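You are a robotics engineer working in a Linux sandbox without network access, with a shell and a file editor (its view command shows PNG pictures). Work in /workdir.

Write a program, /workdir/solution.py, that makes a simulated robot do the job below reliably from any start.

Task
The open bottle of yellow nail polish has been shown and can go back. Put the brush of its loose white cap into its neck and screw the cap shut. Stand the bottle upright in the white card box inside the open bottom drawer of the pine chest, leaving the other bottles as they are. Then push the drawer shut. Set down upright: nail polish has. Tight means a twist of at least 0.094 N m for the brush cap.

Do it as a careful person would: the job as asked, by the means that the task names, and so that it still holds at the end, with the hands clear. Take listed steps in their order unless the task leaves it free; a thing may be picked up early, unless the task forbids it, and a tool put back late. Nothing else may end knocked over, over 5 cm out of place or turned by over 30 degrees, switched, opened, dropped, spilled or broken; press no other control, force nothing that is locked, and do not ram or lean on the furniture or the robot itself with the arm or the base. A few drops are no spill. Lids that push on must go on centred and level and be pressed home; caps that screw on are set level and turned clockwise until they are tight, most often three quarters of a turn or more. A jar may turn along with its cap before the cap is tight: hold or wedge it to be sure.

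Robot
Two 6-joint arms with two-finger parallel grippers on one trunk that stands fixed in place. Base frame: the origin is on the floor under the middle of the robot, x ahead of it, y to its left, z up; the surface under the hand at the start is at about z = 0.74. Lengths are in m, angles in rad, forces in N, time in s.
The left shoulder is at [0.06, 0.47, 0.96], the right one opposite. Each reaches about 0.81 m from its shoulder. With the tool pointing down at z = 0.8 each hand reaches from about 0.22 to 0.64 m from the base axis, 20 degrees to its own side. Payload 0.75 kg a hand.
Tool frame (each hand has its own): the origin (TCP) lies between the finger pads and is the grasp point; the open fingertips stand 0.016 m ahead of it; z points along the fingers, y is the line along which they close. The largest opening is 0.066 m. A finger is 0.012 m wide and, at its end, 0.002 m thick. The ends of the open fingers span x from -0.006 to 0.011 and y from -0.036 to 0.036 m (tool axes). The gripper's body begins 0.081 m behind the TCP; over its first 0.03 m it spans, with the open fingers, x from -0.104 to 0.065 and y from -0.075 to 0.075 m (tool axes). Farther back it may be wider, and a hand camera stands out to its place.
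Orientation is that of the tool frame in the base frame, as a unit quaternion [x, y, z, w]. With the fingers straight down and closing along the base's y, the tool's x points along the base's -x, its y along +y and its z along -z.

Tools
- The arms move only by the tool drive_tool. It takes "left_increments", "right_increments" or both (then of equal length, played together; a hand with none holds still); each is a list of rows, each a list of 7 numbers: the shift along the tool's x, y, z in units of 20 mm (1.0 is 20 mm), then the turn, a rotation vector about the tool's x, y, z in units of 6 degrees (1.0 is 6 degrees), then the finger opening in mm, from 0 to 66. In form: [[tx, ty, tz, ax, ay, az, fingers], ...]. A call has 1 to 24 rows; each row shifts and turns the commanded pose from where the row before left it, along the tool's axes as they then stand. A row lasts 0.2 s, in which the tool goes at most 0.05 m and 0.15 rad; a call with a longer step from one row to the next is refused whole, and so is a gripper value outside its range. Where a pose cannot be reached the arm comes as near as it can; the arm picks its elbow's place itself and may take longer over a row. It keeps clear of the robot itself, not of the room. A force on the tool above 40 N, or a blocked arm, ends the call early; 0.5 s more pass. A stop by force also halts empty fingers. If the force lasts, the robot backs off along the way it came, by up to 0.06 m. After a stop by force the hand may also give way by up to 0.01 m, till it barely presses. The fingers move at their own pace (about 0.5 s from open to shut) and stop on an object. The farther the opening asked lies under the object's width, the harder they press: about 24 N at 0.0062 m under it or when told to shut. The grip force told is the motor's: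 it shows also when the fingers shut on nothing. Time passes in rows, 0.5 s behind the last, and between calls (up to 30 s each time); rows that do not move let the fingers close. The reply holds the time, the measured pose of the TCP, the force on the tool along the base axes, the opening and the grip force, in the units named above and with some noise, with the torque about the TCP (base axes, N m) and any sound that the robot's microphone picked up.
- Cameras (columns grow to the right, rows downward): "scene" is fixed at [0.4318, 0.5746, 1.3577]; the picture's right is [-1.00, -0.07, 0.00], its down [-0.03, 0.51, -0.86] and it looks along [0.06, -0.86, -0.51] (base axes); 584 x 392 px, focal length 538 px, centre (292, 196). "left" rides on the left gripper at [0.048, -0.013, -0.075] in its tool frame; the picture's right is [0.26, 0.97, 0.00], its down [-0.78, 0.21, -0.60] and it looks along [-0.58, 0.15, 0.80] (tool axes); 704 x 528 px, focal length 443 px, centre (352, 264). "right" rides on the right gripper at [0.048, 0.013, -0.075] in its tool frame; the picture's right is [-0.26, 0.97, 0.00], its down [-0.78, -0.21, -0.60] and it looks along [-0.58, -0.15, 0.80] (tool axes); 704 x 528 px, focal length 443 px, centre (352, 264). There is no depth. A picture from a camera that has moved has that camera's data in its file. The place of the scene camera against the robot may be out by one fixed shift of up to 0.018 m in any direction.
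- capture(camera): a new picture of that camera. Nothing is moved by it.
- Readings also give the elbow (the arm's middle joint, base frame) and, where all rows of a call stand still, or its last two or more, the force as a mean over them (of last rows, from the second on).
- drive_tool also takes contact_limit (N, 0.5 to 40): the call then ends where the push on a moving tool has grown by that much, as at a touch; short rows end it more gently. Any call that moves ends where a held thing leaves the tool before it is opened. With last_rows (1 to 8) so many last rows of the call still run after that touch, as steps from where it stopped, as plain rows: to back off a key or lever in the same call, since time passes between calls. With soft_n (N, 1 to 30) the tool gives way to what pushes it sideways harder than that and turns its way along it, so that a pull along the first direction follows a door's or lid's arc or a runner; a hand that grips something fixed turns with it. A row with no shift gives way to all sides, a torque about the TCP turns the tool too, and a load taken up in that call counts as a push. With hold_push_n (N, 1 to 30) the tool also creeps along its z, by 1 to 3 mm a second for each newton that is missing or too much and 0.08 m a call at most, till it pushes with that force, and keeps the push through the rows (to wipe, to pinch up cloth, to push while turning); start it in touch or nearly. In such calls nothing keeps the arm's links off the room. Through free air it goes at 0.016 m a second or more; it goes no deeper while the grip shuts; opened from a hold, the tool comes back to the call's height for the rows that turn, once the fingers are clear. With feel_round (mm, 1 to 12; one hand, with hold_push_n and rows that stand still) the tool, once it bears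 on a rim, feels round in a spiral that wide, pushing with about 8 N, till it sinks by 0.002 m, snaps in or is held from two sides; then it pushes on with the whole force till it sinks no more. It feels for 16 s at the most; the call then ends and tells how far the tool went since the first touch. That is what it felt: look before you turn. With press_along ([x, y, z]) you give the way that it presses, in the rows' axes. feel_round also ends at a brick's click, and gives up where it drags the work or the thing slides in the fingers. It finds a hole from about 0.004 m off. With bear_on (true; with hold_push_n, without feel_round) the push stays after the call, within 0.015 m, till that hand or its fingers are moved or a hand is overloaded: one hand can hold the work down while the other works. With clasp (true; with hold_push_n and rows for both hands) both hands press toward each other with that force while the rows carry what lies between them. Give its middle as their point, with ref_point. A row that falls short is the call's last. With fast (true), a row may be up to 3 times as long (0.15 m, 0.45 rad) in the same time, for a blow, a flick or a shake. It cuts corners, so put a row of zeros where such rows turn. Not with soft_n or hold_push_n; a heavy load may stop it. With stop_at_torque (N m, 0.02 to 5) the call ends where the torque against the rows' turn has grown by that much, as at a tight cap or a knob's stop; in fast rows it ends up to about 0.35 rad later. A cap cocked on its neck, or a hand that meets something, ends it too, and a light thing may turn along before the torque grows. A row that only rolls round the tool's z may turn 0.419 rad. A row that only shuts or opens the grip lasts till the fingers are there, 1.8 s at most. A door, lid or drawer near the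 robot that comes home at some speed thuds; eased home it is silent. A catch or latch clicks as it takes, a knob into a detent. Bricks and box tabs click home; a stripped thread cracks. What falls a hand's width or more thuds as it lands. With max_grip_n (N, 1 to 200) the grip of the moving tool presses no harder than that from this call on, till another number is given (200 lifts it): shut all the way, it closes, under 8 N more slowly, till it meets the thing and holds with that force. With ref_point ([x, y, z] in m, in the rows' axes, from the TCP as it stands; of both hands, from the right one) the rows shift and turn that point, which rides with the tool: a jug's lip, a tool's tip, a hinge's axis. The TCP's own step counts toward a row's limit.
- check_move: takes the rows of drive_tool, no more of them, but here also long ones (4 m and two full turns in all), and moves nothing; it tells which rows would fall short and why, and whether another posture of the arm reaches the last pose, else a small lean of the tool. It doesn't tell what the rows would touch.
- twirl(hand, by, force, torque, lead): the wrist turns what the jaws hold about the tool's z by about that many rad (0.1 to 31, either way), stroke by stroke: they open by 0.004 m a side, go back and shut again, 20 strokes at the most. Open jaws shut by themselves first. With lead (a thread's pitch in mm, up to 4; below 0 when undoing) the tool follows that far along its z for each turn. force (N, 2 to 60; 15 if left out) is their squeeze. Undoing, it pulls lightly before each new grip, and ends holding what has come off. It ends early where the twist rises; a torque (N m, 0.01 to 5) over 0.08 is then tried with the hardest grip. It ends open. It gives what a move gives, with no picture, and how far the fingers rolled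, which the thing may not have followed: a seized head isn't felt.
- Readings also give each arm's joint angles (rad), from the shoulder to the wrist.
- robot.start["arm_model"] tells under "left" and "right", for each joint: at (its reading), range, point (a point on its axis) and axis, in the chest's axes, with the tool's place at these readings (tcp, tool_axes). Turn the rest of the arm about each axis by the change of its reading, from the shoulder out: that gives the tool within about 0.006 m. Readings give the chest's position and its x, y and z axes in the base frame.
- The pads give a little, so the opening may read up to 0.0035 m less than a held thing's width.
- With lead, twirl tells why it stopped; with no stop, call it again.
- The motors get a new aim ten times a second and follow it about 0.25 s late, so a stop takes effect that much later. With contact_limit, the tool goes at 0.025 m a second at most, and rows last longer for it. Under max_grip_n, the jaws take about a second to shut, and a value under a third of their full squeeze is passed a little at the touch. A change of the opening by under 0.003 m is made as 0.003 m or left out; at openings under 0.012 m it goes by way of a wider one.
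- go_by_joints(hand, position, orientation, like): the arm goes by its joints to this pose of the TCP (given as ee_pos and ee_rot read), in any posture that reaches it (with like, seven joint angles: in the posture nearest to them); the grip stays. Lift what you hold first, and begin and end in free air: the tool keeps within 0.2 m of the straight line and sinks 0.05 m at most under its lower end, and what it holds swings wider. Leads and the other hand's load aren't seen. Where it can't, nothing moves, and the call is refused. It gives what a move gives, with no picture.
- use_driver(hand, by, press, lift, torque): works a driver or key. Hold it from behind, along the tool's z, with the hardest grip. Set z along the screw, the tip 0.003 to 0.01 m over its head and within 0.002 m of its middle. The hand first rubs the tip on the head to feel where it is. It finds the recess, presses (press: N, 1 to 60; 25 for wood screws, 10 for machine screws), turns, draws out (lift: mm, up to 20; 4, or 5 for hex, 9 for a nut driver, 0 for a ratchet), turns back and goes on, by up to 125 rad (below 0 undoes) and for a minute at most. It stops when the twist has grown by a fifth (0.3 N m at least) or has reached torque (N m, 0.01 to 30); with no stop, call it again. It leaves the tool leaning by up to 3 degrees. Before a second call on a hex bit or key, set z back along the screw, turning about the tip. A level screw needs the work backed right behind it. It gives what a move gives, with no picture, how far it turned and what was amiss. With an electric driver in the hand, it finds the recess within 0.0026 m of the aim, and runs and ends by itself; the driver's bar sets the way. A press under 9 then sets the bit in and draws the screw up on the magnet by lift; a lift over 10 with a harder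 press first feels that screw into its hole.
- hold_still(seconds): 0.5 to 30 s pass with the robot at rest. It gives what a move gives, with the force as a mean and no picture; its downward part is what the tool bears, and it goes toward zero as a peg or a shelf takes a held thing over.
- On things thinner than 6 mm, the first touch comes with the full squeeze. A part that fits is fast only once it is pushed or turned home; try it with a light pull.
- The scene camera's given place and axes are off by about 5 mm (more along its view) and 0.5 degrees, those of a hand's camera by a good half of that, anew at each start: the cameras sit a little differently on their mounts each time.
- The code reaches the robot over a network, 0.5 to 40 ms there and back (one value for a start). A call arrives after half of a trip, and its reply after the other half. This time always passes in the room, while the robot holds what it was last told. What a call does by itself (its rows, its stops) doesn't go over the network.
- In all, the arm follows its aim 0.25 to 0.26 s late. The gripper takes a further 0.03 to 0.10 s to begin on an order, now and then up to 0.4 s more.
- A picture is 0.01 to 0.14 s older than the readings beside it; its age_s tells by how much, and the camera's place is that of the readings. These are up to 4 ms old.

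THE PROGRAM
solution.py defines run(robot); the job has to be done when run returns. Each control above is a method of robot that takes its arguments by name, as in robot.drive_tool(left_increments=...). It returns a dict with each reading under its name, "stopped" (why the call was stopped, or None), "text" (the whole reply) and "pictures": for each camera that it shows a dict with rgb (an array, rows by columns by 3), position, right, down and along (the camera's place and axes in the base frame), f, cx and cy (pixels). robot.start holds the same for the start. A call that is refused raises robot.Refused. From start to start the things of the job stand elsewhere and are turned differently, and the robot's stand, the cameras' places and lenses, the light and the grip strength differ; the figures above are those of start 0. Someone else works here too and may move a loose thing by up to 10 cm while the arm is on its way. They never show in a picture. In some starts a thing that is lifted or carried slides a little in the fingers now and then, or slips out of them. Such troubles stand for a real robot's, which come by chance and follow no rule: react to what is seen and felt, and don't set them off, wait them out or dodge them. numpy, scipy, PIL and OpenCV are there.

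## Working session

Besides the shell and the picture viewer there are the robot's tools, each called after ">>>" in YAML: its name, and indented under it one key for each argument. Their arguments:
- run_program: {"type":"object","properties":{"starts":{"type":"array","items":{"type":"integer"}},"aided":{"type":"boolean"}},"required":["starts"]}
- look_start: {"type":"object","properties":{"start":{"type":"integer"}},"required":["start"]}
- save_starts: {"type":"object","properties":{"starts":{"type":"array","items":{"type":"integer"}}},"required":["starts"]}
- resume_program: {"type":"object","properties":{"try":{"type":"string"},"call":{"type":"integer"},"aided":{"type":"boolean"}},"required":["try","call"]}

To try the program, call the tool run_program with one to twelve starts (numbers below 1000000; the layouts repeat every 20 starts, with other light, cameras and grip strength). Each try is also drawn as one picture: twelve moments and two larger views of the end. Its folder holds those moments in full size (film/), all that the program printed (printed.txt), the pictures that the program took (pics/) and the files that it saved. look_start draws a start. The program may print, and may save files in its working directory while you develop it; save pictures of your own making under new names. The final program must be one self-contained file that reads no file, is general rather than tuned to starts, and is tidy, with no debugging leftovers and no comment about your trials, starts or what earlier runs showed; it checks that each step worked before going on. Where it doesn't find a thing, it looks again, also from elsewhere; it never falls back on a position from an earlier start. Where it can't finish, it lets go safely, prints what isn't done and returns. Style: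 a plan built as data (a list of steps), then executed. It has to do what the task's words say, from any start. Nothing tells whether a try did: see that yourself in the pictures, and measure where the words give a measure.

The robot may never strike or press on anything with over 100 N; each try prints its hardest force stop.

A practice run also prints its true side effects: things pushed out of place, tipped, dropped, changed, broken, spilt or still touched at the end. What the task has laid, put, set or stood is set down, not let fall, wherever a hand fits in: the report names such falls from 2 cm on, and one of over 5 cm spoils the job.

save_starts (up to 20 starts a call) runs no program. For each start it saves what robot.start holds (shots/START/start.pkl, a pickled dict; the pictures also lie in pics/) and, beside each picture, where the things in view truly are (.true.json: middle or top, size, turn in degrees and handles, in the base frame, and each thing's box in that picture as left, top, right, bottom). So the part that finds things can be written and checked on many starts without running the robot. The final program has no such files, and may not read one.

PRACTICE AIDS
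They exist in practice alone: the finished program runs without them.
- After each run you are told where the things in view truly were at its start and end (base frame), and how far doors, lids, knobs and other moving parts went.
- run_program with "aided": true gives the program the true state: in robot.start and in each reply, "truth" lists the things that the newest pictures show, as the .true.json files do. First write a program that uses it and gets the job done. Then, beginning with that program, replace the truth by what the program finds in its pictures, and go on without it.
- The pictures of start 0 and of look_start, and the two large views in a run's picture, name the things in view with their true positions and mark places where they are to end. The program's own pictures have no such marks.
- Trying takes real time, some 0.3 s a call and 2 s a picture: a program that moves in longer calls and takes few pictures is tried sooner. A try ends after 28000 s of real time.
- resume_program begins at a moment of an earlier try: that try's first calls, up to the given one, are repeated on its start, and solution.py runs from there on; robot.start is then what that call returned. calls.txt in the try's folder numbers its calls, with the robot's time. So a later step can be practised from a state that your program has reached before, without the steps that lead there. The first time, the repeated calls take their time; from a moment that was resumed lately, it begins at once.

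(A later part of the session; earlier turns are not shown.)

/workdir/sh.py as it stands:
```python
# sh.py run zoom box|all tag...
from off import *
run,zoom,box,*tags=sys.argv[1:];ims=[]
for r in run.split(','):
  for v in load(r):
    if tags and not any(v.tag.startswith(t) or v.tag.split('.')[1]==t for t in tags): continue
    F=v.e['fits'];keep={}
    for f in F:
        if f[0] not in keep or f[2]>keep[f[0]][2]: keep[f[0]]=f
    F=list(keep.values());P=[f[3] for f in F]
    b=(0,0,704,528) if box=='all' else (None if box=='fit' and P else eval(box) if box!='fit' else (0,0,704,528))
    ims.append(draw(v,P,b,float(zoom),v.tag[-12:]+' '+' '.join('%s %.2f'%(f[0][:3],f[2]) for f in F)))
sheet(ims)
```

View /workdir/v/a.png

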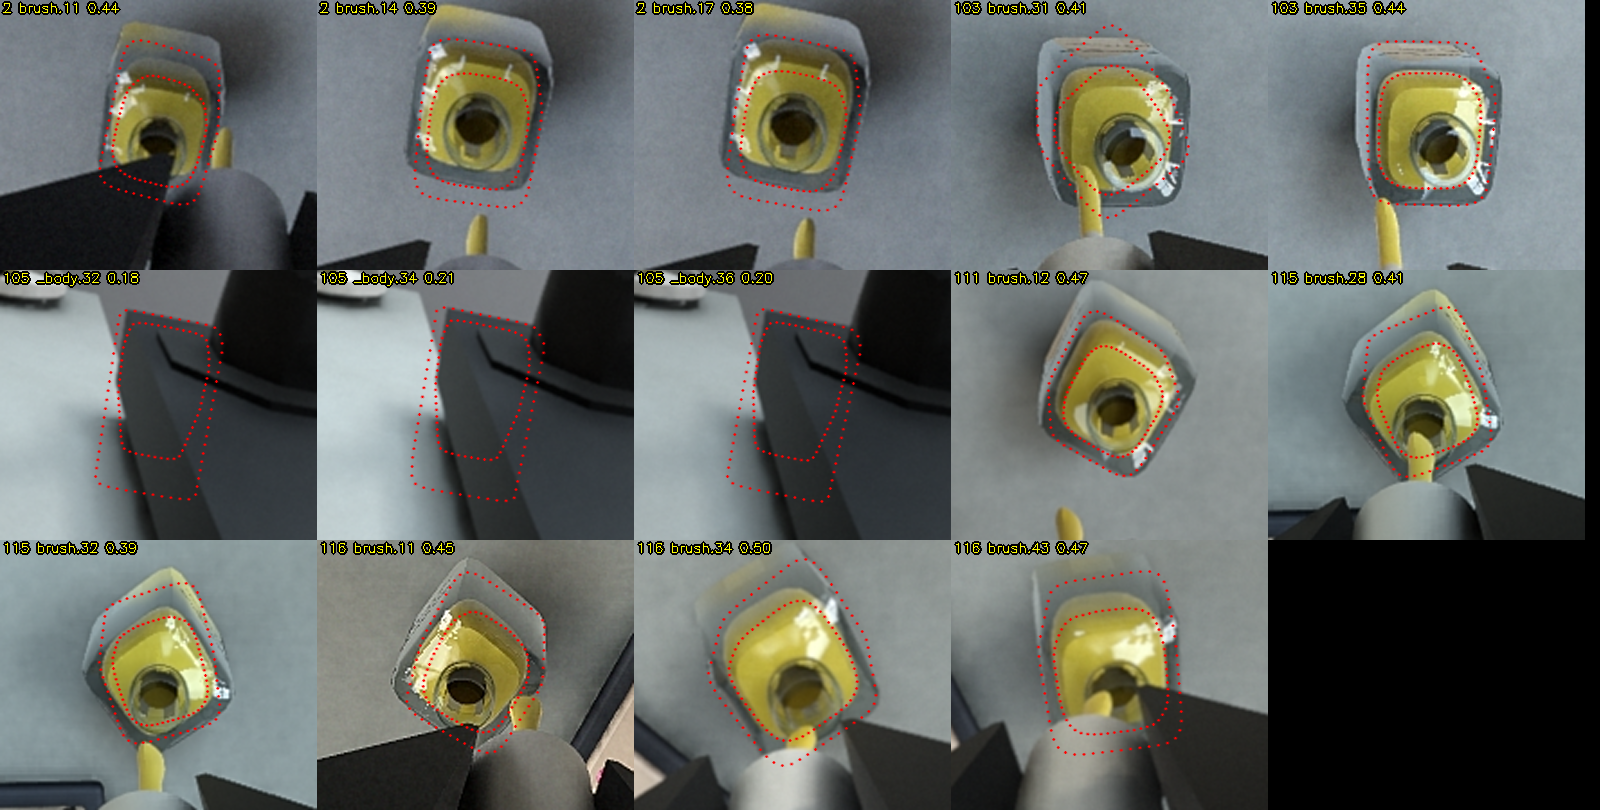

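```bash
cd /workdir && cat > lg.sh <<'E'
#!/bin/bash
# lg.sh RUN from to : compact log
sed -n "/== $2 /,/== $3 /p" runs/$1/dev.txt | sed 's/skew.*F \[/F[/; s/  */ /g; s/\[ /[/g' | awk '/^== 3 /{skip=1} /^== [5-9] |^== 1[0-9]/{skip=0} !skip' | cut -c1-170
E
chmod +x lg.sh; ./lg.sh 022_start103 6 99 | grep -v settle | head -64; echo; ./lg.sh 022_start115 6 99 | grep -v settle | head -52
```

```text
== 6 put the brush into the neck: call 53 t 67.8
 look 12 call 57 r [313. -95.7 862. ] yaw 56 w 16.5 F[3.6 4.2 -1.3] Tz -0.01 G 24 | B[323 -94 765] y21.0 t0 C[315 -95 840] y-100.0 t1
 cap 0.90 [312.9 -95.4 872.3] rel [-0.1 0.3 -10.3] lean 1.1 yaw -10
 bottle 0.57 [324.1 -92.4 735.4] rel [-9.8 -7. 126.5] lean 0.0 yaw 107
 look 13 call 60 r [324.3 -93.9 849.6] yaw 56 w 16.5 F[-1.4 -2.2 -3.2] Tz -0.00 G 24 | B[323 -94 765] y21.0 t0 C[326 -92 827] y-100.0 t1
 cap 0.84 [324.1 -93.8 860. ] rel [-0.1 0.3 -10.4] lean 0.4 yaw -10
 bottle 0.89 [322. -94. 742.3] rel [1.7 1.4 107.3] lean 0.0 yaw 110
 look 14 call 64 r [322.3 -94.3 844.2] yaw 56 w 16.5 F[3.2 4.6 -0.6] Tz -0.03 G 23 | B[323 -94 765] y21.0 t0 C[323 -92 822] y-100.0 t1
 cap 0.84 [322.1 -94.2 854.7] rel [-0. 0.3 -10.5] lean 0.2 yaw -10
 bottle 0.89 [322.7 -94.5 742.5] rel [0.6 -0.8 101.7] lean 0.1 yaw 110
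 look 15 call 69 r [323. -94.8 832.9] yaw 56 w 16.5 F[0.8 2.5 -2.7] Tz 0.06 G 24 | B[323 -94 765] y21.0 t0 C[324 -93 811] y-100.0 t1
 cap 0.80 [322.8 -94.7 843.4] rel [-0. 0.3 -10.5] lean 0.2 yaw -10
 bottle 0.85 [322.4 -94.4 742.5] rel [0.6 0.4 90.4] lean 0.1 yaw 110
 look 16 call 72 r [322.8 -94.6 820.1] yaw 56 w 16.5 F[-3.1 -4.8 -2. ] Tz -0.03 G 24 | B[323 -94 765] y22.0 t0 C[324 -93 798] y-100.0 t1
 cap 0.83 [322.8 -94.4 830.2] rel [-0.3 0.2 -10.1] lean 0.4 yaw -10
 bottle 0.89 [322.8 -94.7 742.7] rel [0.6 -0.4 77.4] lean 0.1 yaw 110
 look 17 call 78 r [322.8 -94.7 814.1] yaw 55 w 16.5 F[-0.8 0.2 -1.8] Tz -0.10 G 24 | B[323 -93 765] y22.0 t0 C[324 -93 792] y-100.0 t0
 cap 0.83 [322.8 -94.4 824.1] rel [-0.3 0.1 -10. ] lean 0.3 yaw -10
 bottle 0.83 [323.3 -94. 742.9] rel [-0.2 0.1 71.2] lean 0.1 yaw 110
 look 18 call 82 r [324.5 -92.9 810.8] yaw 55 w 43.5 F[-2.1 -1.4 2.5] Tz 0.00 G 0 | B[325 -92 765] y22.0 t0 C[325 -91 788] y-101.0 t6
 cap 0.94 [326.4 -90.6 820.7] rel [-3.2 -0.3 -9.8] lean 5.5 yaw -0
 bottle 0.84 [324.7 -92.7 741.9] rel [1.2 -0. 68.9] lean 1.1 yaw 20
Could not put the brush into the neck: the cap sits 8.6 mm too high
== 5 pick up the cap: call 88 t 109.3
 look 20 call 92 r [322.4 -77.7 862.9] yaw 65 w 43.5 F[8. 10.2 0.5] Tz 0.00 G 0 | B[325 -92 765] y22.0 t0 C[325 -91 788] y-101.0 t6
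 cap 0.97 [324.9 -89.8 822.5] rel [9.8 -7.3 40.4] lean 5.4 yaw -1
 look 21 call 95 r [328.3 -88.2 852.6] yaw 65 w 43.5 F[4.2 6. 1.9] Tz -0.01 G 0 | B[325 -92 765] y22.0 t0 C[325 -91 788] y-101.0 t6
 cap 0.97 [326.9 -87.4 822.8] rel [-0.3 1.6 29.8] lean 0.4 yaw -0
 look 22 call 100 r [326.5 -87.7 811.9] yaw 65 w 43.5 F[4.4 6.4 -0.9] Tz 0.00 G 0 | B[325 -92 765] y22.0 t0 C[325 -91 788] y-101.0 t6
 cap 0.91 [325. -90.5 821.1] rel [3.2 0.2 -9.2] lean 0.0 yaw -0
 look 23 call 104 r [325. -90.1 812.4] yaw 65 w 43.5 F[0. 0.4 -1.6] Tz -0.05 G 0 | B[325 -92 765] y22.0 t0 C[325 -91 788] y-101.0 t6
 cap 0.91 [324.9 -90.3 821.2] rel [0.3 -0.1 -8.8] lean 0.4 yaw -0
 look 24 call 108 r [326.5 -90.5 863.9] yaw 65 w 16.8 F[7.1 9.5 -0.2] Tz -0.02 G 24 | B[324 -93 765] y23.0 t0 C[327 -91 840] y-103.0 t6
 cap 0.87 [326.5 -90.7 872.4] rel [0.1 -0.1 -8.5] lean 0.3 yaw -1
== 6 put the brush into the neck: call 108 t 132.8
 look 25 call 111 r [317.4 -87.9 864.8] yaw 54 w 16.8 F[5.6 6.4 -1.2] Tz -0.01 G 24 | B[324 -93 765] y23.0 t0 C[318 -89 841] y-114.0 t6
 cap 0.89 [317.2 -88.2 873.6] rel [0.4 -0. -8.8] lean 0.6 yaw -12
 bottle 0.72 [330.7 -84.1 736.1] rel [-11.5 -8.2 128.7] lean 0.1 yaw 19
 look 26 call 116 r [330.1 -84.1 853.3] yaw 54 w 16.8 F[-3. -1.3 -3. ] Tz 0.01 G 24 | B[324 -93 765] y23.0 t0 C[331 -85 829] y-114.0 t6
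 cap 0.85 [329.9 -84.3 862. ] rel [0.2 -0.1 -8.7] lean 0.3 yaw -12
 bottle 0.78 [328.7 -85.8 738.6] rel [2.3 1.2 114.7] lean 0.1 yaw 20
 look 27 call 119 r [329.2 -85.6 842.8] yaw 54 w 16.8 F[8. 8.7 -0.5] Tz 0.03 G 24 | B[324 -93 765] y23.0 t0 C[330 -86 819] y-114.0 t6
 cap 0.87 [329.1 -85.8 851.4] rel [0.2 -0.1 -8.6] lean 0.1 yaw -12
 bottle 0.73 [328.5 -86.4 738.2] rel [1.6 1.3 104.6] lean 0.2 yaw 21
STOP stopped in row 4 (right hand): the force on the tool passed its limit at 40 N (the readings are from after the stop); the commanded pose is now the measured one
Could not put the brush into the neck: stopped in row 4 (right hand): the force on the tool passed its limit at 40 N (the readings are from after the stop); the commanded
== 5 pick up the cap: call 137 t 170.9
== 6 put the brush into the neck: call 137 t 170.9
 look 31 call 140 r [331.6 -79.8 850.7] yaw 128 w 16.8 F[4.6 7.1 -3.4] Tz -0.03 G 24 | B[324 -93 765] y23.0 t0 C[332 -83 828] y-39.0 t14
 cap 0.87 [329.9 -77.3 859.5] rel [-2.9 0.1 -8.9] lean 10.2 yaw 62
 bottle 0.41 [325.1 -82.4 726.1] rel [-3. 2.8 124.7] lean 0.0 yaw 64
Could not put the brush into the neck: the bottle is not seen where it should be
== 5 pick up the cap: call 152 t 192.0
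== 6 put the brush into the neck: call 152 t 192.0
 look 35 call 155 r [332.8 -76.3 861.4] yaw 129 w 16.8 F[2.2 3.2 -1.9] Tz -0.03 G 24 | B[324 -93 765] y23.0 t0 C[334 -78 838] y-38.0 t13
 cap 0.90 [330.9 -74. 870.2] rel [-3. 0.1 -8.9] lean 9.9 yaw 63
 bottle 0.44 [327.2 -84.8 736.4] rel [2.3 8.6 125.1] lean 0.0 yaw 23
Could not put the brush into the neck: the bottle is not seen where it should be
Not done: put the brush into the neck; make room around the bottle; screw the cap down; lift the bottle; hold the bottle with the left hand; tighten the cap; take the bot
END call 156 t 197.0

== 6 put the brush into the neck: call 42 t 55.9
 look 11 call 46 r [415.3 -43.1 864.1] yaw 105 w 16.8 F[7.8 8.4 1.3] Tz -0.02 G 22 | B[413 -40 765] y-56.0 t0 C[415 -40 839] y-45.0 t3
 cap 0.92 [414.9 -45.4 872.2] rel [2.2 1. -8.1] lean 2.9 yaw 45
 bottle 0.87 [413.4 -42.2 742.6] rel [-1.5 1.7 121.5] lean 0.0 yaw 33
 look 12 call 49 r [413.1 -40.2 861.1] yaw 105 w 16.8 F[-14.6 -16.5 -3.5] Tz 0.00 G 22 | B[413 -40 765] y-56.0 t0 C[412 -38 836] y-45.0 t0
 cap 0.91 [412.9 -42.2 869.3] rel [2.2 1. -8.1] lean 0.2 yaw 45
 bottle 0.89 [413.5 -42.4 742.7] rel [-1.5 -4.3 118.3] lean 0.1 yaw 33
 look 13 call 55 r [413.4 -40.2 846.2] yaw 105 w 16.8 F[6. 6. 0.4] Tz 0.03 G 22 | B[413 -40 765] y-56.0 t0 C[413 -38 821] y-45.0 t0
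 cap 0.91 [413.2 -42.2 854.4] rel [2.2 0.9 -8.1] lean 0.1 yaw 45
 bottle 0.87 [413.3 -42.2 742.8] rel [-1.8 -3.1 103.4] lean 0.1 yaw 33
 look 14 call 70 r [414.2 -38.9 843.3] yaw 104 w 16.8 F[-14.9 -17.9 6.4] Tz 0.01 G 22 | B[413 -40 765] y-56.0 t0 C[414 -37 819] y-45.0 t2
 cap 0.93 [414.6 -40.7 852. ] rel [2. 0.2 -8.7] lean 1.4 yaw 45
 bottle 0.87 [413.8 -41.8 742.7] rel [0.7 -0.4 100.7] lean 0.2 yaw 33
STOP stopped in row 4 (right hand): the force on the tool passed its limit at 40 N (the readings are from after the stop); the commanded pose is now the measured one
Could not put the brush into the neck: stopped in row 4 (right hand): the force on the tool passed its limit at 40 N (the readings are from after the stop); the commanded
== 5 pick up the cap: call 84 t 111.9
== 6 put the brush into the neck: call 84 t 111.9
 look 18 call 87 r [414.8 -43.6 853.3] yaw 105 w 16.8 F[6.9 7.4 -0.4] Tz 0.07 G 19 | B[413 -39 765] y-56.0 t0 C[414 -42 832] y-44.0 t4
 cap 0.90 [415.1 -44.1 864.3] rel [0.7 -0. -11. ] lean 4.1 yaw 45
 bottle 0.86 [414. -41.6 742.4] rel [-3.9 -1.3 110.9] lean 0.1 yaw 33
 look 19 call 91 r [414.9 -39.5 856.9] yaw 105 w 16.8 F[7.6 7.8 2.5] Tz 0.02 G 19 | B[413 -39 765] y-56.0 t0 C[414 -37 835] y-44.0 t0
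 cap 0.91 [415. -40.8 867.9] rel [0.8 0. -11. ] lean 0.4 yaw 45
 bottle 0.90 [414. -41.3 742.5] rel [6.8 3.8 114.1] lean 0.1 yaw 33
 look 20 call 98 r [413.7 -39.7 843.8] yaw 105 w 16.8 F[-0.5 -1.8 1. ] Tz 0.04 G 20 | B[414 -39 765] y-56.0 t0 C[414 -37 822] y-44.0 t1
 cap 0.90 [413.9 -40.9 854.8] rel [0.8 0. -11. ] lean 0.4 yaw 45
 bottle 0.88 [413.5 -41.3 742.4] rel [5.5 1.8 101.2] lean 0.1 yaw 33
 look 21 call 113 r [414.6 -37.7 840.1] yaw 105 w 16.5 F[-11.1 -11.9 6.5] Tz -0.02 G 18 | B[414 -39 765] y-56.0 t0 C[414 -34 819] y-44.0 t1
 cap 0.93 [414.4 -39.1 851.5] rel [0.7 0.3 -11.4] lean 1.5 yaw 46
 bottle 0.91 [414.3 -41. 742.4] rel [8.7 3.7 97.3] lean 0.1 yaw 33
 look 22 call 128 r [415.5 -38.7 838.8] yaw 105 w 16.8 F[4.4 6.1 11.2] Tz 0.01 G 19 | B[414 -39 765] y-56.0 t0 C[415 -36 819] y-44.0 t1
 cap 0.93 [415.5 -40.3 851.5] rel [0.9 0.2 -12.8] lean 1.1 yaw 46
 bottle 0.88 [414.2 -41.1 742.6] rel [7.3 3.5 95.8] lean 0.1 yaw 33
 look 23 call 143 r [415.2 -39. 837.6] yaw 105 w 16.8 F[13.4 14.4 14.1] Tz 0.02 G 19 | B[414 -39 765] y-56.0 t0 C[415 -36 819] y-44.0 t1
 cap 0.94 [415.3 -40.7 851.3] rel [0.9 0. -13.8] lean 1.0 yaw 46
 bottle 0.91 [414.4 -41.2 742.6] rel [7.1 3.6 94.7] lean 0.1 yaw 33
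 look 24 call 158 r [414.9 -39.1 836.5] yaw 106 w 16.8 F[-1.9 -2. 9.1] Tz 0.02 G 18 | B[414 -39 765] y-56.0 t0 C[414 -36 819] y-43.0 t1
 cap 0.94 [415. -41.2 851.8] rel [1.3 0.1 -15.4] lean 1.4 yaw 46
 bottle 0.86 [414.6 -41.1 742.9] rel [6.1 2.8 93.4] lean 0.1 yaw 33
Could not put the brush into the neck: the brush does not line up with the neck
== 5 pick up the cap: call 170 t 221.9
== 6 put the brush into the neck: call 170 t 221.9
 look 28 call 173 r [415.6 -44.3 849.9] yaw 103 w 16.8 F[11.8 12.6 -1.2] Tz -0.04 G 19 | B[414 -39 765] y-56.0 t0 C[415 -42 833] y-47.0 t3
 cap 0.96 [416. -45.3 865.4] rel [1.4 0.2 -15.4] lean 2.8 yaw 43
 bottle 0.41 [413.9 -33.8 722.4] rel [-12.9 -3.2 127.3] lean 0.0 yaw 19
Could not put the brush into the neck: the bottle is not seen where it should be
== 5 pick up the cap: call 185 t 243.1
== 6 put the brush into the neck: call 185 t 243.1
 look 32 call 188 r [415.3 -41.9 863.2] yaw 103 w 16.8 F[2.9 1.7 0.3] Tz -0.03 G 19 | B[414 -39 765] y-56.0 t0 C[415 -40 846] y-47.0 t2
 cap 0.96 [415.4 -43.2 878.7] rel [1.4 0.2 -15.5] lean 1.7 yaw 43
 bottle 0.39 [414. -35.3 724.4] rel [-7.4 -0.8 138.7] lean 0.0 yaw 14
Could not put the brush into the neck: the bottle is not seen where it should be
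Not done: put the brush into the neck; make room around the bottle; screw the cap down; lift the bottle; hold the bottle with the left hand; tighten the cap; take the bot
```

```bash
cd /workdir && ./lg.sh 022_start105 6 99 | grep -v settle | head -100 | tail -82
```

```text
 bottle 0.94 [323.3 -20.6 742.9] rel [4.6 6. 119.2] lean 0.1 yaw 68
 look 15 call 75 l [323.8 -21.3 860.6] yaw -63 w 16.8 F[-0.3 0.4 -0.3] Tz 0.04 G 21 | B[319 -33 765] y-116.0 t0 C[319 -33 839] y-95.0 t0
 cap 0.88 [323.9 -21.4 870.2] rel [-0. 0. -9.6] lean 0.5 yaw -7
 bottle 0.93 [323.3 -21.6 742.6] rel [-1.6 -1. 118. ] lean 0.1 yaw 67
 look 16 call 82 l [323.5 -21.5 844.6] yaw -63 w 16.8 F[1. -2.2 -1.6] Tz 0.00 G 21 | B[319 -33 765] y-116.0 t0 C[318 -34 823] y-96.0 t1
 cap 0.85 [323.5 -21.7 854.2] rel [-0. 0.1 -9.6] lean 0.6 yaw -7
 bottle 0.88 [323.8 -21.1 742.4] rel [-1.2 -0.6 102.2] lean 0.2 yaw 68
 look 17 call 97 l [325.6 -24. 840.4] yaw -63 w 16.8 F[9.4 -17.6 13.4] Tz -0.00 G 22 | B[319 -33 765] y-116.0 t0 C[320 -37 819] y-96.0 t1
 cap 0.89 [325.6 -24. 850. ] rel [-0.1 0. -9.6] lean 0.6 yaw -7
 bottle 0.86 [324.3 -21.7 742.6] rel [3.6 -0.7 97.7] lean 0.3 yaw 68
 look 18 call 112 l [324.5 -22.4 840. ] yaw -63 w 16.8 F[6.2 -11.2 12. ] Tz 0.02 G 22 | B[319 -33 765] y-116.0 t0 C[319 -35 819] y-97.0 t0
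 cap 0.85 [324.7 -22.6 849.8] rel [-0.4 0.2 -9.8] lean 0.5 yaw -7
 bottle 0.89 [324. -21.6 742.5] rel [1.7 -0.7 97.5] lean 0.3 yaw 68
 look 19 call 126 l [322.8 -19.3 834.5] yaw -63 w 16.8 F[2.3 -3.5 4.4] Tz 0.03 G 22 | B[319 -33 765] y-116.0 t1 C[317 -32 814] y-97.0 t1
 cap 0.87 [323. -19.6 844.4] rel [-0.5 0.2 -9.9] lean 0.7 yaw -8
 bottle 0.88 [324.6 -21.1 741.8] rel [-1.7 -0.8 92.7] lean 0.3 yaw 68
 look 20 call 138 l [323.8 -20.6 831.9] yaw -64 w 16.8 F[1.5 -4.2 3.6] Tz 0.02 G 22 | B[319 -33 765] y-116.0 t0 C[318 -33 811] y-97.0 t0
 cap 0.88 [324. -20.9 841.8] rel [-0.5 0.1 -9.9] lean 0.7 yaw -8
 bottle 0.94 [324.3 -21.1 742.5] rel [-0.1 -0.7 89.4] lean 0.3 yaw 68
 look 21 call 143 l [324.1 -20.6 819.9] yaw -64 w 16.8 F[5.5 -8.8 3.7] Tz 0.00 G 22 | B[319 -34 765] y-123.0 t0 C[319 -34 799] y-97.0 t1
 cap 0.86 [324.1 -20.8 830. ] rel [-0.4 0. -10.1] lean 0.4 yaw -8
 bottle 0.85 [324.4 -21.6 742. ] rel [0.6 -1.1 77.9] lean 0.3 yaw 61
 look 22 call 147 l [324.3 -21.4 812.7] yaw -64 w 16.8 F[5.4 -8.8 3.9] Tz 0.01 G 22 | B[319 -34 765] y-124.0 t0 C[319 -34 792] y-97.0 t1
 cap 0.89 [324.3 -21.5 822.9] rel [-0.2 0. -10.2] lean 0.3 yaw -8
 bottle 0.81 [324.5 -22.5 742.7] rel [-0. -0.7 70. ] lean 0.3 yaw 60
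 look 23 call 151 l [326. -23. 808.8] yaw -64 w 43.6 F[0.2 -1. 3.9] Tz -0.04 G 0 | B[319 -35 765] y-124.0 t0 C[319 -35 781] y-100.0 t0
 cap 0.39 [324.4 -21.6 809.4] rel [2. -0.8 -0.6] lean 3.6 yaw 0
Could not put the brush into the neck: the cap is not seen where it should be
== 5 pick up the cap: call 159 t 209.8
== 6 put the brush into the neck: call 159 t 209.8
== 7 make room around the bottle: call 159 t 209.8
== 8 screw the cap down: call 159 t 209.8
 look 25 call 163 r [326.4 -20.3 863.1] yaw -140 w 43.9 F[-2.4 -6.2 -3. ] Tz 0.01 G 0 | B[319 -35 765] y-124.0 t0 C[319 -35 781] y-100.0 t0
 cap 0.91 [321.4 -31.3 813.6] rel [-10.8 5.3 49.5] lean 0.7 yaw -0
 bottle 0.95 [320.8 -31.4 742.5] rel [-11.3 4.9 120.6] lean 0.5 yaw 56
 look 26 call 167 r [322.6 -31. 843.4] yaw -140 w 43.9 F[-4.4 -4.9 -2.6] Tz -0.00 G 0 | B[319 -35 765] y-124.0 t0 C[319 -35 781] y-100.0 t0
 cap 0.94 [321.2 -31.5 813.4] rel [-1. -0.7 30. ] lean 0.8 yaw -0
 look 27 call 171 r [321.8 -31.4 804.2] yaw -140 w 43.9 F[-4.4 -8.1 -1.1] Tz 0.05 G 0 | B[319 -35 765] y-124.0 t0 C[319 -35 781] y-100.0 t0
 cap 0.96 [320.4 -31.5 812.5] rel [-1.2 -0.8 -8.3] lean 0.7 yaw -0
 look 28 call 175 r [320.5 -31.4 802.4] yaw -140 w 43.9 F[-3.8 -7.6 -1.5] Tz -0.04 G 0 | B[319 -35 765] y-124.0 t0 C[319 -35 781] y-100.0 t0
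 cap 0.94 [320.5 -31.5 812.3] rel [0. 0.1 -9.9] lean 0.7 yaw -0
 roll lag 2 Tz 0.10 w 16.8 [1.4 3.6 8.5] B[316 -35 765] y-137.0 t1 C[316 -35 779] y-61.0 t1
 look 29 call 182 r [316.2 -30.9 800.7] yaw -100 w 16.8 F[1. 0.3 -0.1] Tz 0.02 G 21 | B[316 -35 765] y-137.0 t1 C[316 -35 779] y-61.0 t1
 cap 0.84 [316.5 -31.1 810.5] rel [-0.1 0.4 -9.8] lean 0.0 yaw 40
 bottle 0.86 [316.2 -32.2 743.1] rel [-1.3 0.1 57.6] lean 0.6 yaw 43
== 9 lift the bottle: call 182 t 244.4
 look 30 call 185 r [316.3 -31.1 812.7] yaw -100 w 16.8 F[1.9 1.5 -0.9] Tz -0.03 G 21 | B[316 -36 778] y-137.0 t1 C[316 -36 792] y-60.0 t1
 cap 0.84 [316.6 -31.2 822.5] rel [-0.1 0.4 -9.8] lean 0.3 yaw 40
 bottle 0.84 [316.4 -32.7 755.2] rel [-1.3 0.1 57.5] lean 0.9 yaw 43
 look 31 call 190 r [299.6 -1. 949.2] yaw 126 w 16.8 F[-0.3 -0.4 -2.4] Tz 0.01 G 21 | B[297 -3 914] y91.0 t1 C[298 -2 928] y167.0 t1
 cap 0.87 [299.2 -1.2 959.1] rel [-0.1 0.4 -9.9] lean 0.2 yaw -94
 bottle 0.83 [298.7 -0.3 891.8] rel [-1.2 0.1 57.4] lean 0.5 yaw -90
== 10 hold the bottle with the left hand: call 190 t 259.4
 look 32 call 196 l [299.3 94.7 935.3] yaw 90 w 65.7 F[-1.8 1.6 2. ] Tz -0.01 G 0 | B[298 -2 915] y91.0 t1 C[298 -2 929] y167.0 t1
 bottle 0.18 [298. -32.7 902.1] rel [-33.7 0.3 127.3] lean 4.1 yaw -90
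Could not hold the bottle with the left hand: the bottle is not seen where it should be
== 9 lift the bottle: call 197 t 270.7
 look 33 call 203 r [299.9 -0.6 950.9] yaw 126 w 16.8 F[0.1 1.3 -0.4] Tz 0.03 G 21 | B[298 -2 915] y91.0 t1 C[298 -2 929] y167.0 t1
 cap 0.85 [299.5 -0.8 960.8] rel [-0.1 0.4 -9.9] lean 0.4 yaw -94
 bottle 0.79 [299. 0.4 893.2] rel [-1.4 0.2 57.7] lean 0.8 yaw -90
== 10 hold the bottle with the left hand: call 203 t 280.7
 look 34 call 209 l [298.8 97. 935.4] yaw 90 w 65.7 F[2.7 -2. -2.4] Tz -0.01 G 0 | B[298 -2 916] y91.0 t1 C[298 -2 930] y167.0 t1
 bottle 0.21 [299.1 -26.2 903.6] rel [-31.4 -1.3 123.3] lean 3.2 yaw -86
Could not hold the bottle with the left hand: the bottle is not seen where it should be
== 9 lift the bottle: call 210 t 291.7
 look 35 call 216 r [299.7 -0.5 951.7] yaw 126 w 16.8 F[-0.1 1.1 -0.6] Tz 0.02 G 21 | B[298 -2 916] y91.0 t1 C[298 -2 930] y167.0 t1
 cap 0.83 [299.3 -0.7 961.5] rel [-0.1 0.4 -9.8] lean 0.5 yaw -94
 bottle 0.82 [299. 0.5 894.3] rel [-1.3 0.2 57.4] lean 0.8 yaw -90
== 10 hold the bottle with the left hand: call 216 t 301.8
 look 36 call 222 l [300.1 97.4 935.4] yaw 90 w 65.7 F[0.6 0.7 3.4] Tz -0.02 G 0 | B[298 -2 916] y91.0 t1 C[298 -2 930] y167.0 t1
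 bottle 0.20 [300. -25.8 902.2] rel [-35.1 -0.1 122.7] lean 2.1 yaw -90
Could not hold the bottle with the left hand: the bottle is not seen where it should be
== 9 lift the bottle: call 223 t 312.8
 look 37 call 229 r [299.9 -0.6 951.9] yaw 126 w 16.8 F[0.4 0.4 -0.6] Tz -0.00 G 21 | B[298 -2 916] y91.0 t1 C[298 -2 930] y167.0 t1
 cap 0.85 [299.5 -0.8 961.8] rel [-0.1 0.4 -9.9] lean 0.5 yaw -94
 bottle 0.84 [299.3 0.4 894.5] rel [-1.3 0.2 57.4] lean 0.8 yaw -90
== 10 hold the bottle with the left hand: call 229 t 322.8
 look 38 call 234 l [298.1 96.1 933.8] yaw 90 w 65.7 F[1.3 -2.1 -4.7] Tz -0.01 G 0 | B[298 -2 916] y91.0 t1 C[298 -2 931] y167.0 t1
 bottle 0.21 [298.8 -27.5 902.6] rel [-30. -1.2 123.9] lean 3.1 yaw -89
Could not hold the bottle with the left hand: the bottle is not seen where it should be
Not done: hold the bottle with the left hand; tighten the cap; take the bottle back; stand the bottle in the card box; see that the bottle stands in the box; push the dra
END call 235 t 332.5
```

```bash
cd /workdir && python sh.py 022_start105 1.1 all 23 32; ./lg.sh 022_start111 7 99 | grep -v "settle\|push\| box " | awk '/roll/{printf "%s ", $5; next} {print}' | cut -c1-330 | head -70; grep push runs/022_start111/dev.txt | tail -14 | cut -c1-60; grep -c . runs/022_start105/dev.txt;  grep "^ look" runs/022_start105/dev.txt | sed -n '7,15p' | sed 's/skew.*|/|/'
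```

```text
== 7 make room around the bottle: call 92 t 112.3
 look 22 call 97 r [390.9 -135.6 865.3] yaw -168 w 51.8 F[-4. -3.7 -1.4] Tz 0.00 G 0 | B[393 -143 765] y100.0 t0 C[393 -143 781] y-10.0 t0
 cap 0.95 [392.6 -136.3 814. ] rel [1.7 1.1 51.3] lean 1.7 yaw 0
 bottle 0.91 [391.3 -137.6 743.6] rel [0.3 2.2 121.7] lean 0.5 yaw 11
 look 23 call 101 r [392.2 -137.5 829. ] yaw -169 w 51.8 F[8. 7.3 -0.9] Tz -0.02 G 0 | B[393 -143 765] y100.0 t0 C[393 -143 781] y-10.0 t0
 cap 0.79 [392.5 -134.7 812.8] rel [0.8 -2.7 16.2] lean 1.9 yaw -0
 bottle 0.90 [391. -136.1 742.5] rel [-1. -1.5 86.5] lean 1.1 yaw 11
 look 24 call 113 r [312.8 -119.9 827.5] yaw -169 w 52.2 F[4.1 7.2 0.5] Tz 0.04 G 0 | B[315 -131 765] y100.0 t0 C[315 -131 781] y-10.0 t0
 cap 0.81 [314.3 -121.1 813.5] rel [1.2 1.6 14. ] lean 0.7 yaw -0
 bottle 0.91 [312.6 -121.7 743.3] rel [-0.7 2.5 84.2] lean 0.9 yaw 11
== 8 screw the cap down: call 113 t 144.9
 look 25 call 119 r [314.1 -121.2 803.4] yaw -146 w 52.2 F[-2.5 -4.4 -2.7] Tz 0.04 G 0 | B[315 -131 765] y100.0 t0 C[315 -131 781] y-10.0 t0
 cap 0.94 [314.1 -120.6 812.6] rel [0.2 -0.6 -9.2] lean 0.7 yaw -0
0.03  look 26 call 126 r [311.9 -124.1 801.3] yaw -107 w 16.8 F[0.2 0.2 -0.3] Tz 0.05 G 19 | B[313 -135 765] y79.0 t1 C[314 -135 779] y29.0 t1
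 cap 0.84 [312.2 -124.1 810.5] rel [-0. 0.2 -9.2] lean 1.2 yaw 39
 bottle 0.86 [310.2 -125.7 742.4] rel [-1.3 -0.2 59. ] lean 2.0 yaw 81
== 9 lift the bottle: call 126 t 166.2
 look 27 call 129 r [312.3 -124. 816.8] yaw -107 w 16.8 F[1.3 0.2 -1.9] Tz -0.01 G 20 | B[314 -135 781] y80.0 t0 C[314 -135 795] y29.0 t0
 cap 0.86 [312.6 -124.1 825.9] rel [-0.1 0.2 -9.1] lean 1.0 yaw 39
 bottle 0.84 [310.7 -125.5 757.9] rel [-1.3 -0.3 58.9] lean 1.7 yaw 80
 look 28 call 134 r [299.7 0.3 948.8] yaw 172 w 16.8 F[0.4 2.6 0. ] Tz 0.01 G 20 | B[301 -8 912] y1.0 t0 C[301 -9 926] y-50.0 t0
 cap 0.86 [299.8 0.1 958.3] rel [0.1 0.2 -9.5] lean 0.2 yaw -42
 bottle 0.72 [298.2 0.7 889.8] rel [-1.3 -0.3 59. ] lean 1.0 yaw -0
== 10 hold the bottle with the left hand: call 134 t 182.2
 look 29 call 140 l [298.6 96.2 931.7] yaw 89 w 66.1 F[-2.3 1. 2.5] Tz 0.02 G 0 | B[301 -8 912] y0.0 t1 C[301 -9 926] y-50.0 t1
 bottle 0.81 [298.3 -7.7 902.3] rel [-30. -0.5 103.7] lean 2.0 yaw 4
 look 30 call 144 l [296.1 37.4 925.4] yaw 89 w 66.1 F[-2. 3.1 0.5] Tz 0.02 G 0 | B[301 -8 912] y0.0 t1 C[301 -9 926] y-50.0 t1
 bottle 0.83 [296.3 -6.2 902.3] rel [-23.4 -0.6 43.4] lean 4.5 yaw 2
== 11 tighten the cap: call 149 t 204.6
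-0.05 0.05 0.04 0.02 0.03 0.06  look 31 call 158 r [299.9 0.3 948.3] yaw -167 w 43.7 F[-0.9 -3.1 -2.5] Tz 0.02 G 0 | B[300 -8 911] y0.0 t1 C[301 -8 925] y-50.0 t1
 cap 0.84 [300. 0.5 957.7] rel [0.1 -0.2 -9.4] lean 0.7 yaw -42
 look 32 call 160 r [299.8 0.3 948.4] yaw -167 w 43.7 F[-0.5 -3.4 -2.7] Tz 0.01 G 0 | B[300 -8 911] y0.0 t1 C[301 -8 925] y-50.0 t1
 cap 0.82 [299.9 0.5 957.7] rel [0.2 -0.2 -9.3] lean 0.8 yaw -42
0.06 0.10 0.06 0.04 0.08 0.04 0.02 0.07 0.07 0.05 0.08 0.05 0.03 0.04 0.04 0.07 0.05 0.07 0.10 0.13 0.21 0.23 0.23 == 12 take the bottle back: call 184 t 242.5
 look 33 call 187 r [298.2 0.6 947.2] yaw 35 w 43.7 F[-0.5 0. -0.5] Tz 0.03 G 0 | B[300 -8 911] y0.0 t1 C[301 -8 924] y160.0 t1
 cap 0.89 [296.8 0.2 956.5] rel [1.4 0.4 -9.3] lean 1.1 yaw -42
 look 34 call 193 r [296.4 0.4 946.3] yaw 180 w 43.7 F[1.5 2.1 0.3] Tz 0.00 G 0 | B[300 -8 911] y0.0 t1 C[300 -8 924] y160.0 t1
 cap 0.85 [299.2 0.2 956.3] rel [2.8 0.1 -10. ] lean 0.7 yaw -42
 look 35 call 197 r [299. 0.1 946.6] yaw 180 w 43.7 F[-3.7 -6.7 -2.7] Tz 0.02 G 0 | B[300 -8 911] y0.0 t1 C[300 -8 924] y160.0 t1
 cap 0.84 [299.3 0.4 956.5] rel [0.3 -0.3 -9.9] lean 0.7 yaw -42
== 13 stand the bottle in the card box: call 199 t 261.5
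 look 36 call 204 r [299.1 0.4 946.9] yaw 180 w 16.8 F[-0.9 -1.9 -0.2] Tz -0.03 G 20 | B[300 -8 911] y0.0 t2 C[300 -8 924] y160.0 t2
 cap 0.66 [298.2 -0. 955.5] rel [-0.9 0.4 -8.6] lean 2.1 yaw -42
 bottle 0.76 [298. 1.7 889.5] rel [-1.2 -1. 57.4] lean 2.0 yaw -1
 look 37 call 220 r [538. -179.2 1013.1] yaw 180 w 16.8 F[13.8 8.5 7. ] Tz -0.04 G 21 | B[539 -182 978] y1.0 t6 C[538 -183 991] y161.0 t6
 cap 0.81 [535.8 -179.5 1019.1] rel [-1.9 0.1 -6. ] lean 4.4 yaw -42
 look 38 call 235 r [535.3 -188.6 949.5] yaw 180 w 16.8 F[15.6 9.4 4.5] Tz -0.02 G 20 | B[534 -193 915] y0.0 t3 C[534 -193 928] y160.0 t3
 cap 0.67 [531.3 -189.3 955.8] rel [-4.2 0.8 -6.2] lean 5.8 yaw -42
 look 39 call 250 r [536.4 -185.7 899.2] yaw 180 w 16.8 F[20. 12. 2.5] Tz 0.01 G 20 | B[531 -191 866] y0.0 t8 C[533 -191 879] y160.0 t8
 cap 0.95 [537.9 -185.8 908.7] rel [0.2 0.5 -9.6] lean 8.3 yaw -43
 look 40 call 263 r [535.9 -184.4 869.5] yaw 180 w 16.8 F[10.6 7.6 1.7] Tz -0.02 G 20 | 
 cap 0.93 [536.1 -184.7 879. ] rel [0.2 0.4 -9.5] lean 0.5 yaw -43
== 14 see that the bottle stands in the box: call 265 t 356.2
 look 41 call 268 r [536. -184.6 918.2] yaw 180 w 29.7 F[8.9 5.7 2.7] Tz 0.01 G 0 | 
 cap 0.94 [535.4 -185.9 873.3] rel [-0.5 1. 45. ] lean 3.1 yaw -0
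== 16 take the hands away: call 343 t 469.3
The bottle is shut tight and stands in the card box, and the drawer is shut.
END call 348 t 480.0
  push [ 654.1 -305.3  873.5] [-26.9, -3.1, 9.7]
  push [ 658.3 -305.3  873.1] [-26.1, -3.2, 10.4]
  push [ 662.2 -305.5  873.3] [-26.9, -3.4, 11.4]
  push [ 666.9 -305.5  872.7] [-26.2, -4.0, 11.2]
  push [ 670.5 -305.8  872.7] [-27.5, -4.6, 11.1]
  push [ 674.7 -305.9  873. ] [-27.6, -3.8, 10.4]
  push [ 677.9 -305.6  872.7] [-27.7, -3.3, 10.7]
  push [ 682.1 -306.   872.7] [-28.1, -3.6, 10.5]
  push [ 686.6 -306.2  872.4] [-28.8, -2.9, 10.3]
  push [ 690.8 -306.2  872.4] [-28.4, -3.2, 9.8]
  push [ 694.8 -306.1  872.4] [-28.0, -2.7, 9.8]
  push [ 698.1 -306.2  872.5] [-28.4, -3.6, 10.0]
  push [ 703.1 -306.3  872.2] [-28.8, -2.8, 10.5]
  push [ 706.5 -306.4  872.2] [-34.2, -3.7, 10.4]
172
 look 6 call 25 r [ 300.1 -170.6 1045.2] yaw 90 w 66.0 | B[389 -50 765] y-116.0 t0 C[330  50 769] y-90.0 t0
 look 7 call 29 r [396.2 -43.8 864.2] yaw 152 w 52.1 | B[389 -50 765] y-116.0 t0 C[330  50 769] y-90.0 t0
 look 8 call 34 r [389.3 -46.8 827. ] yaw 154 w 52.1 | B[389 -50 765] y-116.0 t0 C[330  50 769] y-90.0 t0
 look 9 call 48 r [319.1 -30.9 824.8] yaw 154 w 52.1 | B[319 -33 765] y-116.0 t0 C[330  50 769] y-90.0 t0
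 look 10 call 54 l [335.4  60.3 858.6] yaw -56 w 43.9 | B[319 -33 765] y-116.0 t0 C[330  50 769] y-90.0 t0
 look 11 call 58 l [332.2  62.2 830.1] yaw -56 w 43.9 | B[319 -33 765] y-116.0 t0 C[330  50 769] y-90.0 t0
 look 12 call 62 l [333.8  60.9 791.3] yaw -56 w 43.9 | B[319 -33 765] y-116.0 t0 C[330  50 769] y-90.0 t0
 look 13 call 66 l [333.5  63.4 856.8] yaw -56 w 16.8 | B[319 -33 765] y-116.0 t0 C[330  53 835] y-89.0 t1
 look 14 call 70 l [319.9 -28.4 862. ] yaw -63 w 16.8 | B[319 -33 765] y-116.0 t0 C[314 -41 841] y-95.0 t1
```

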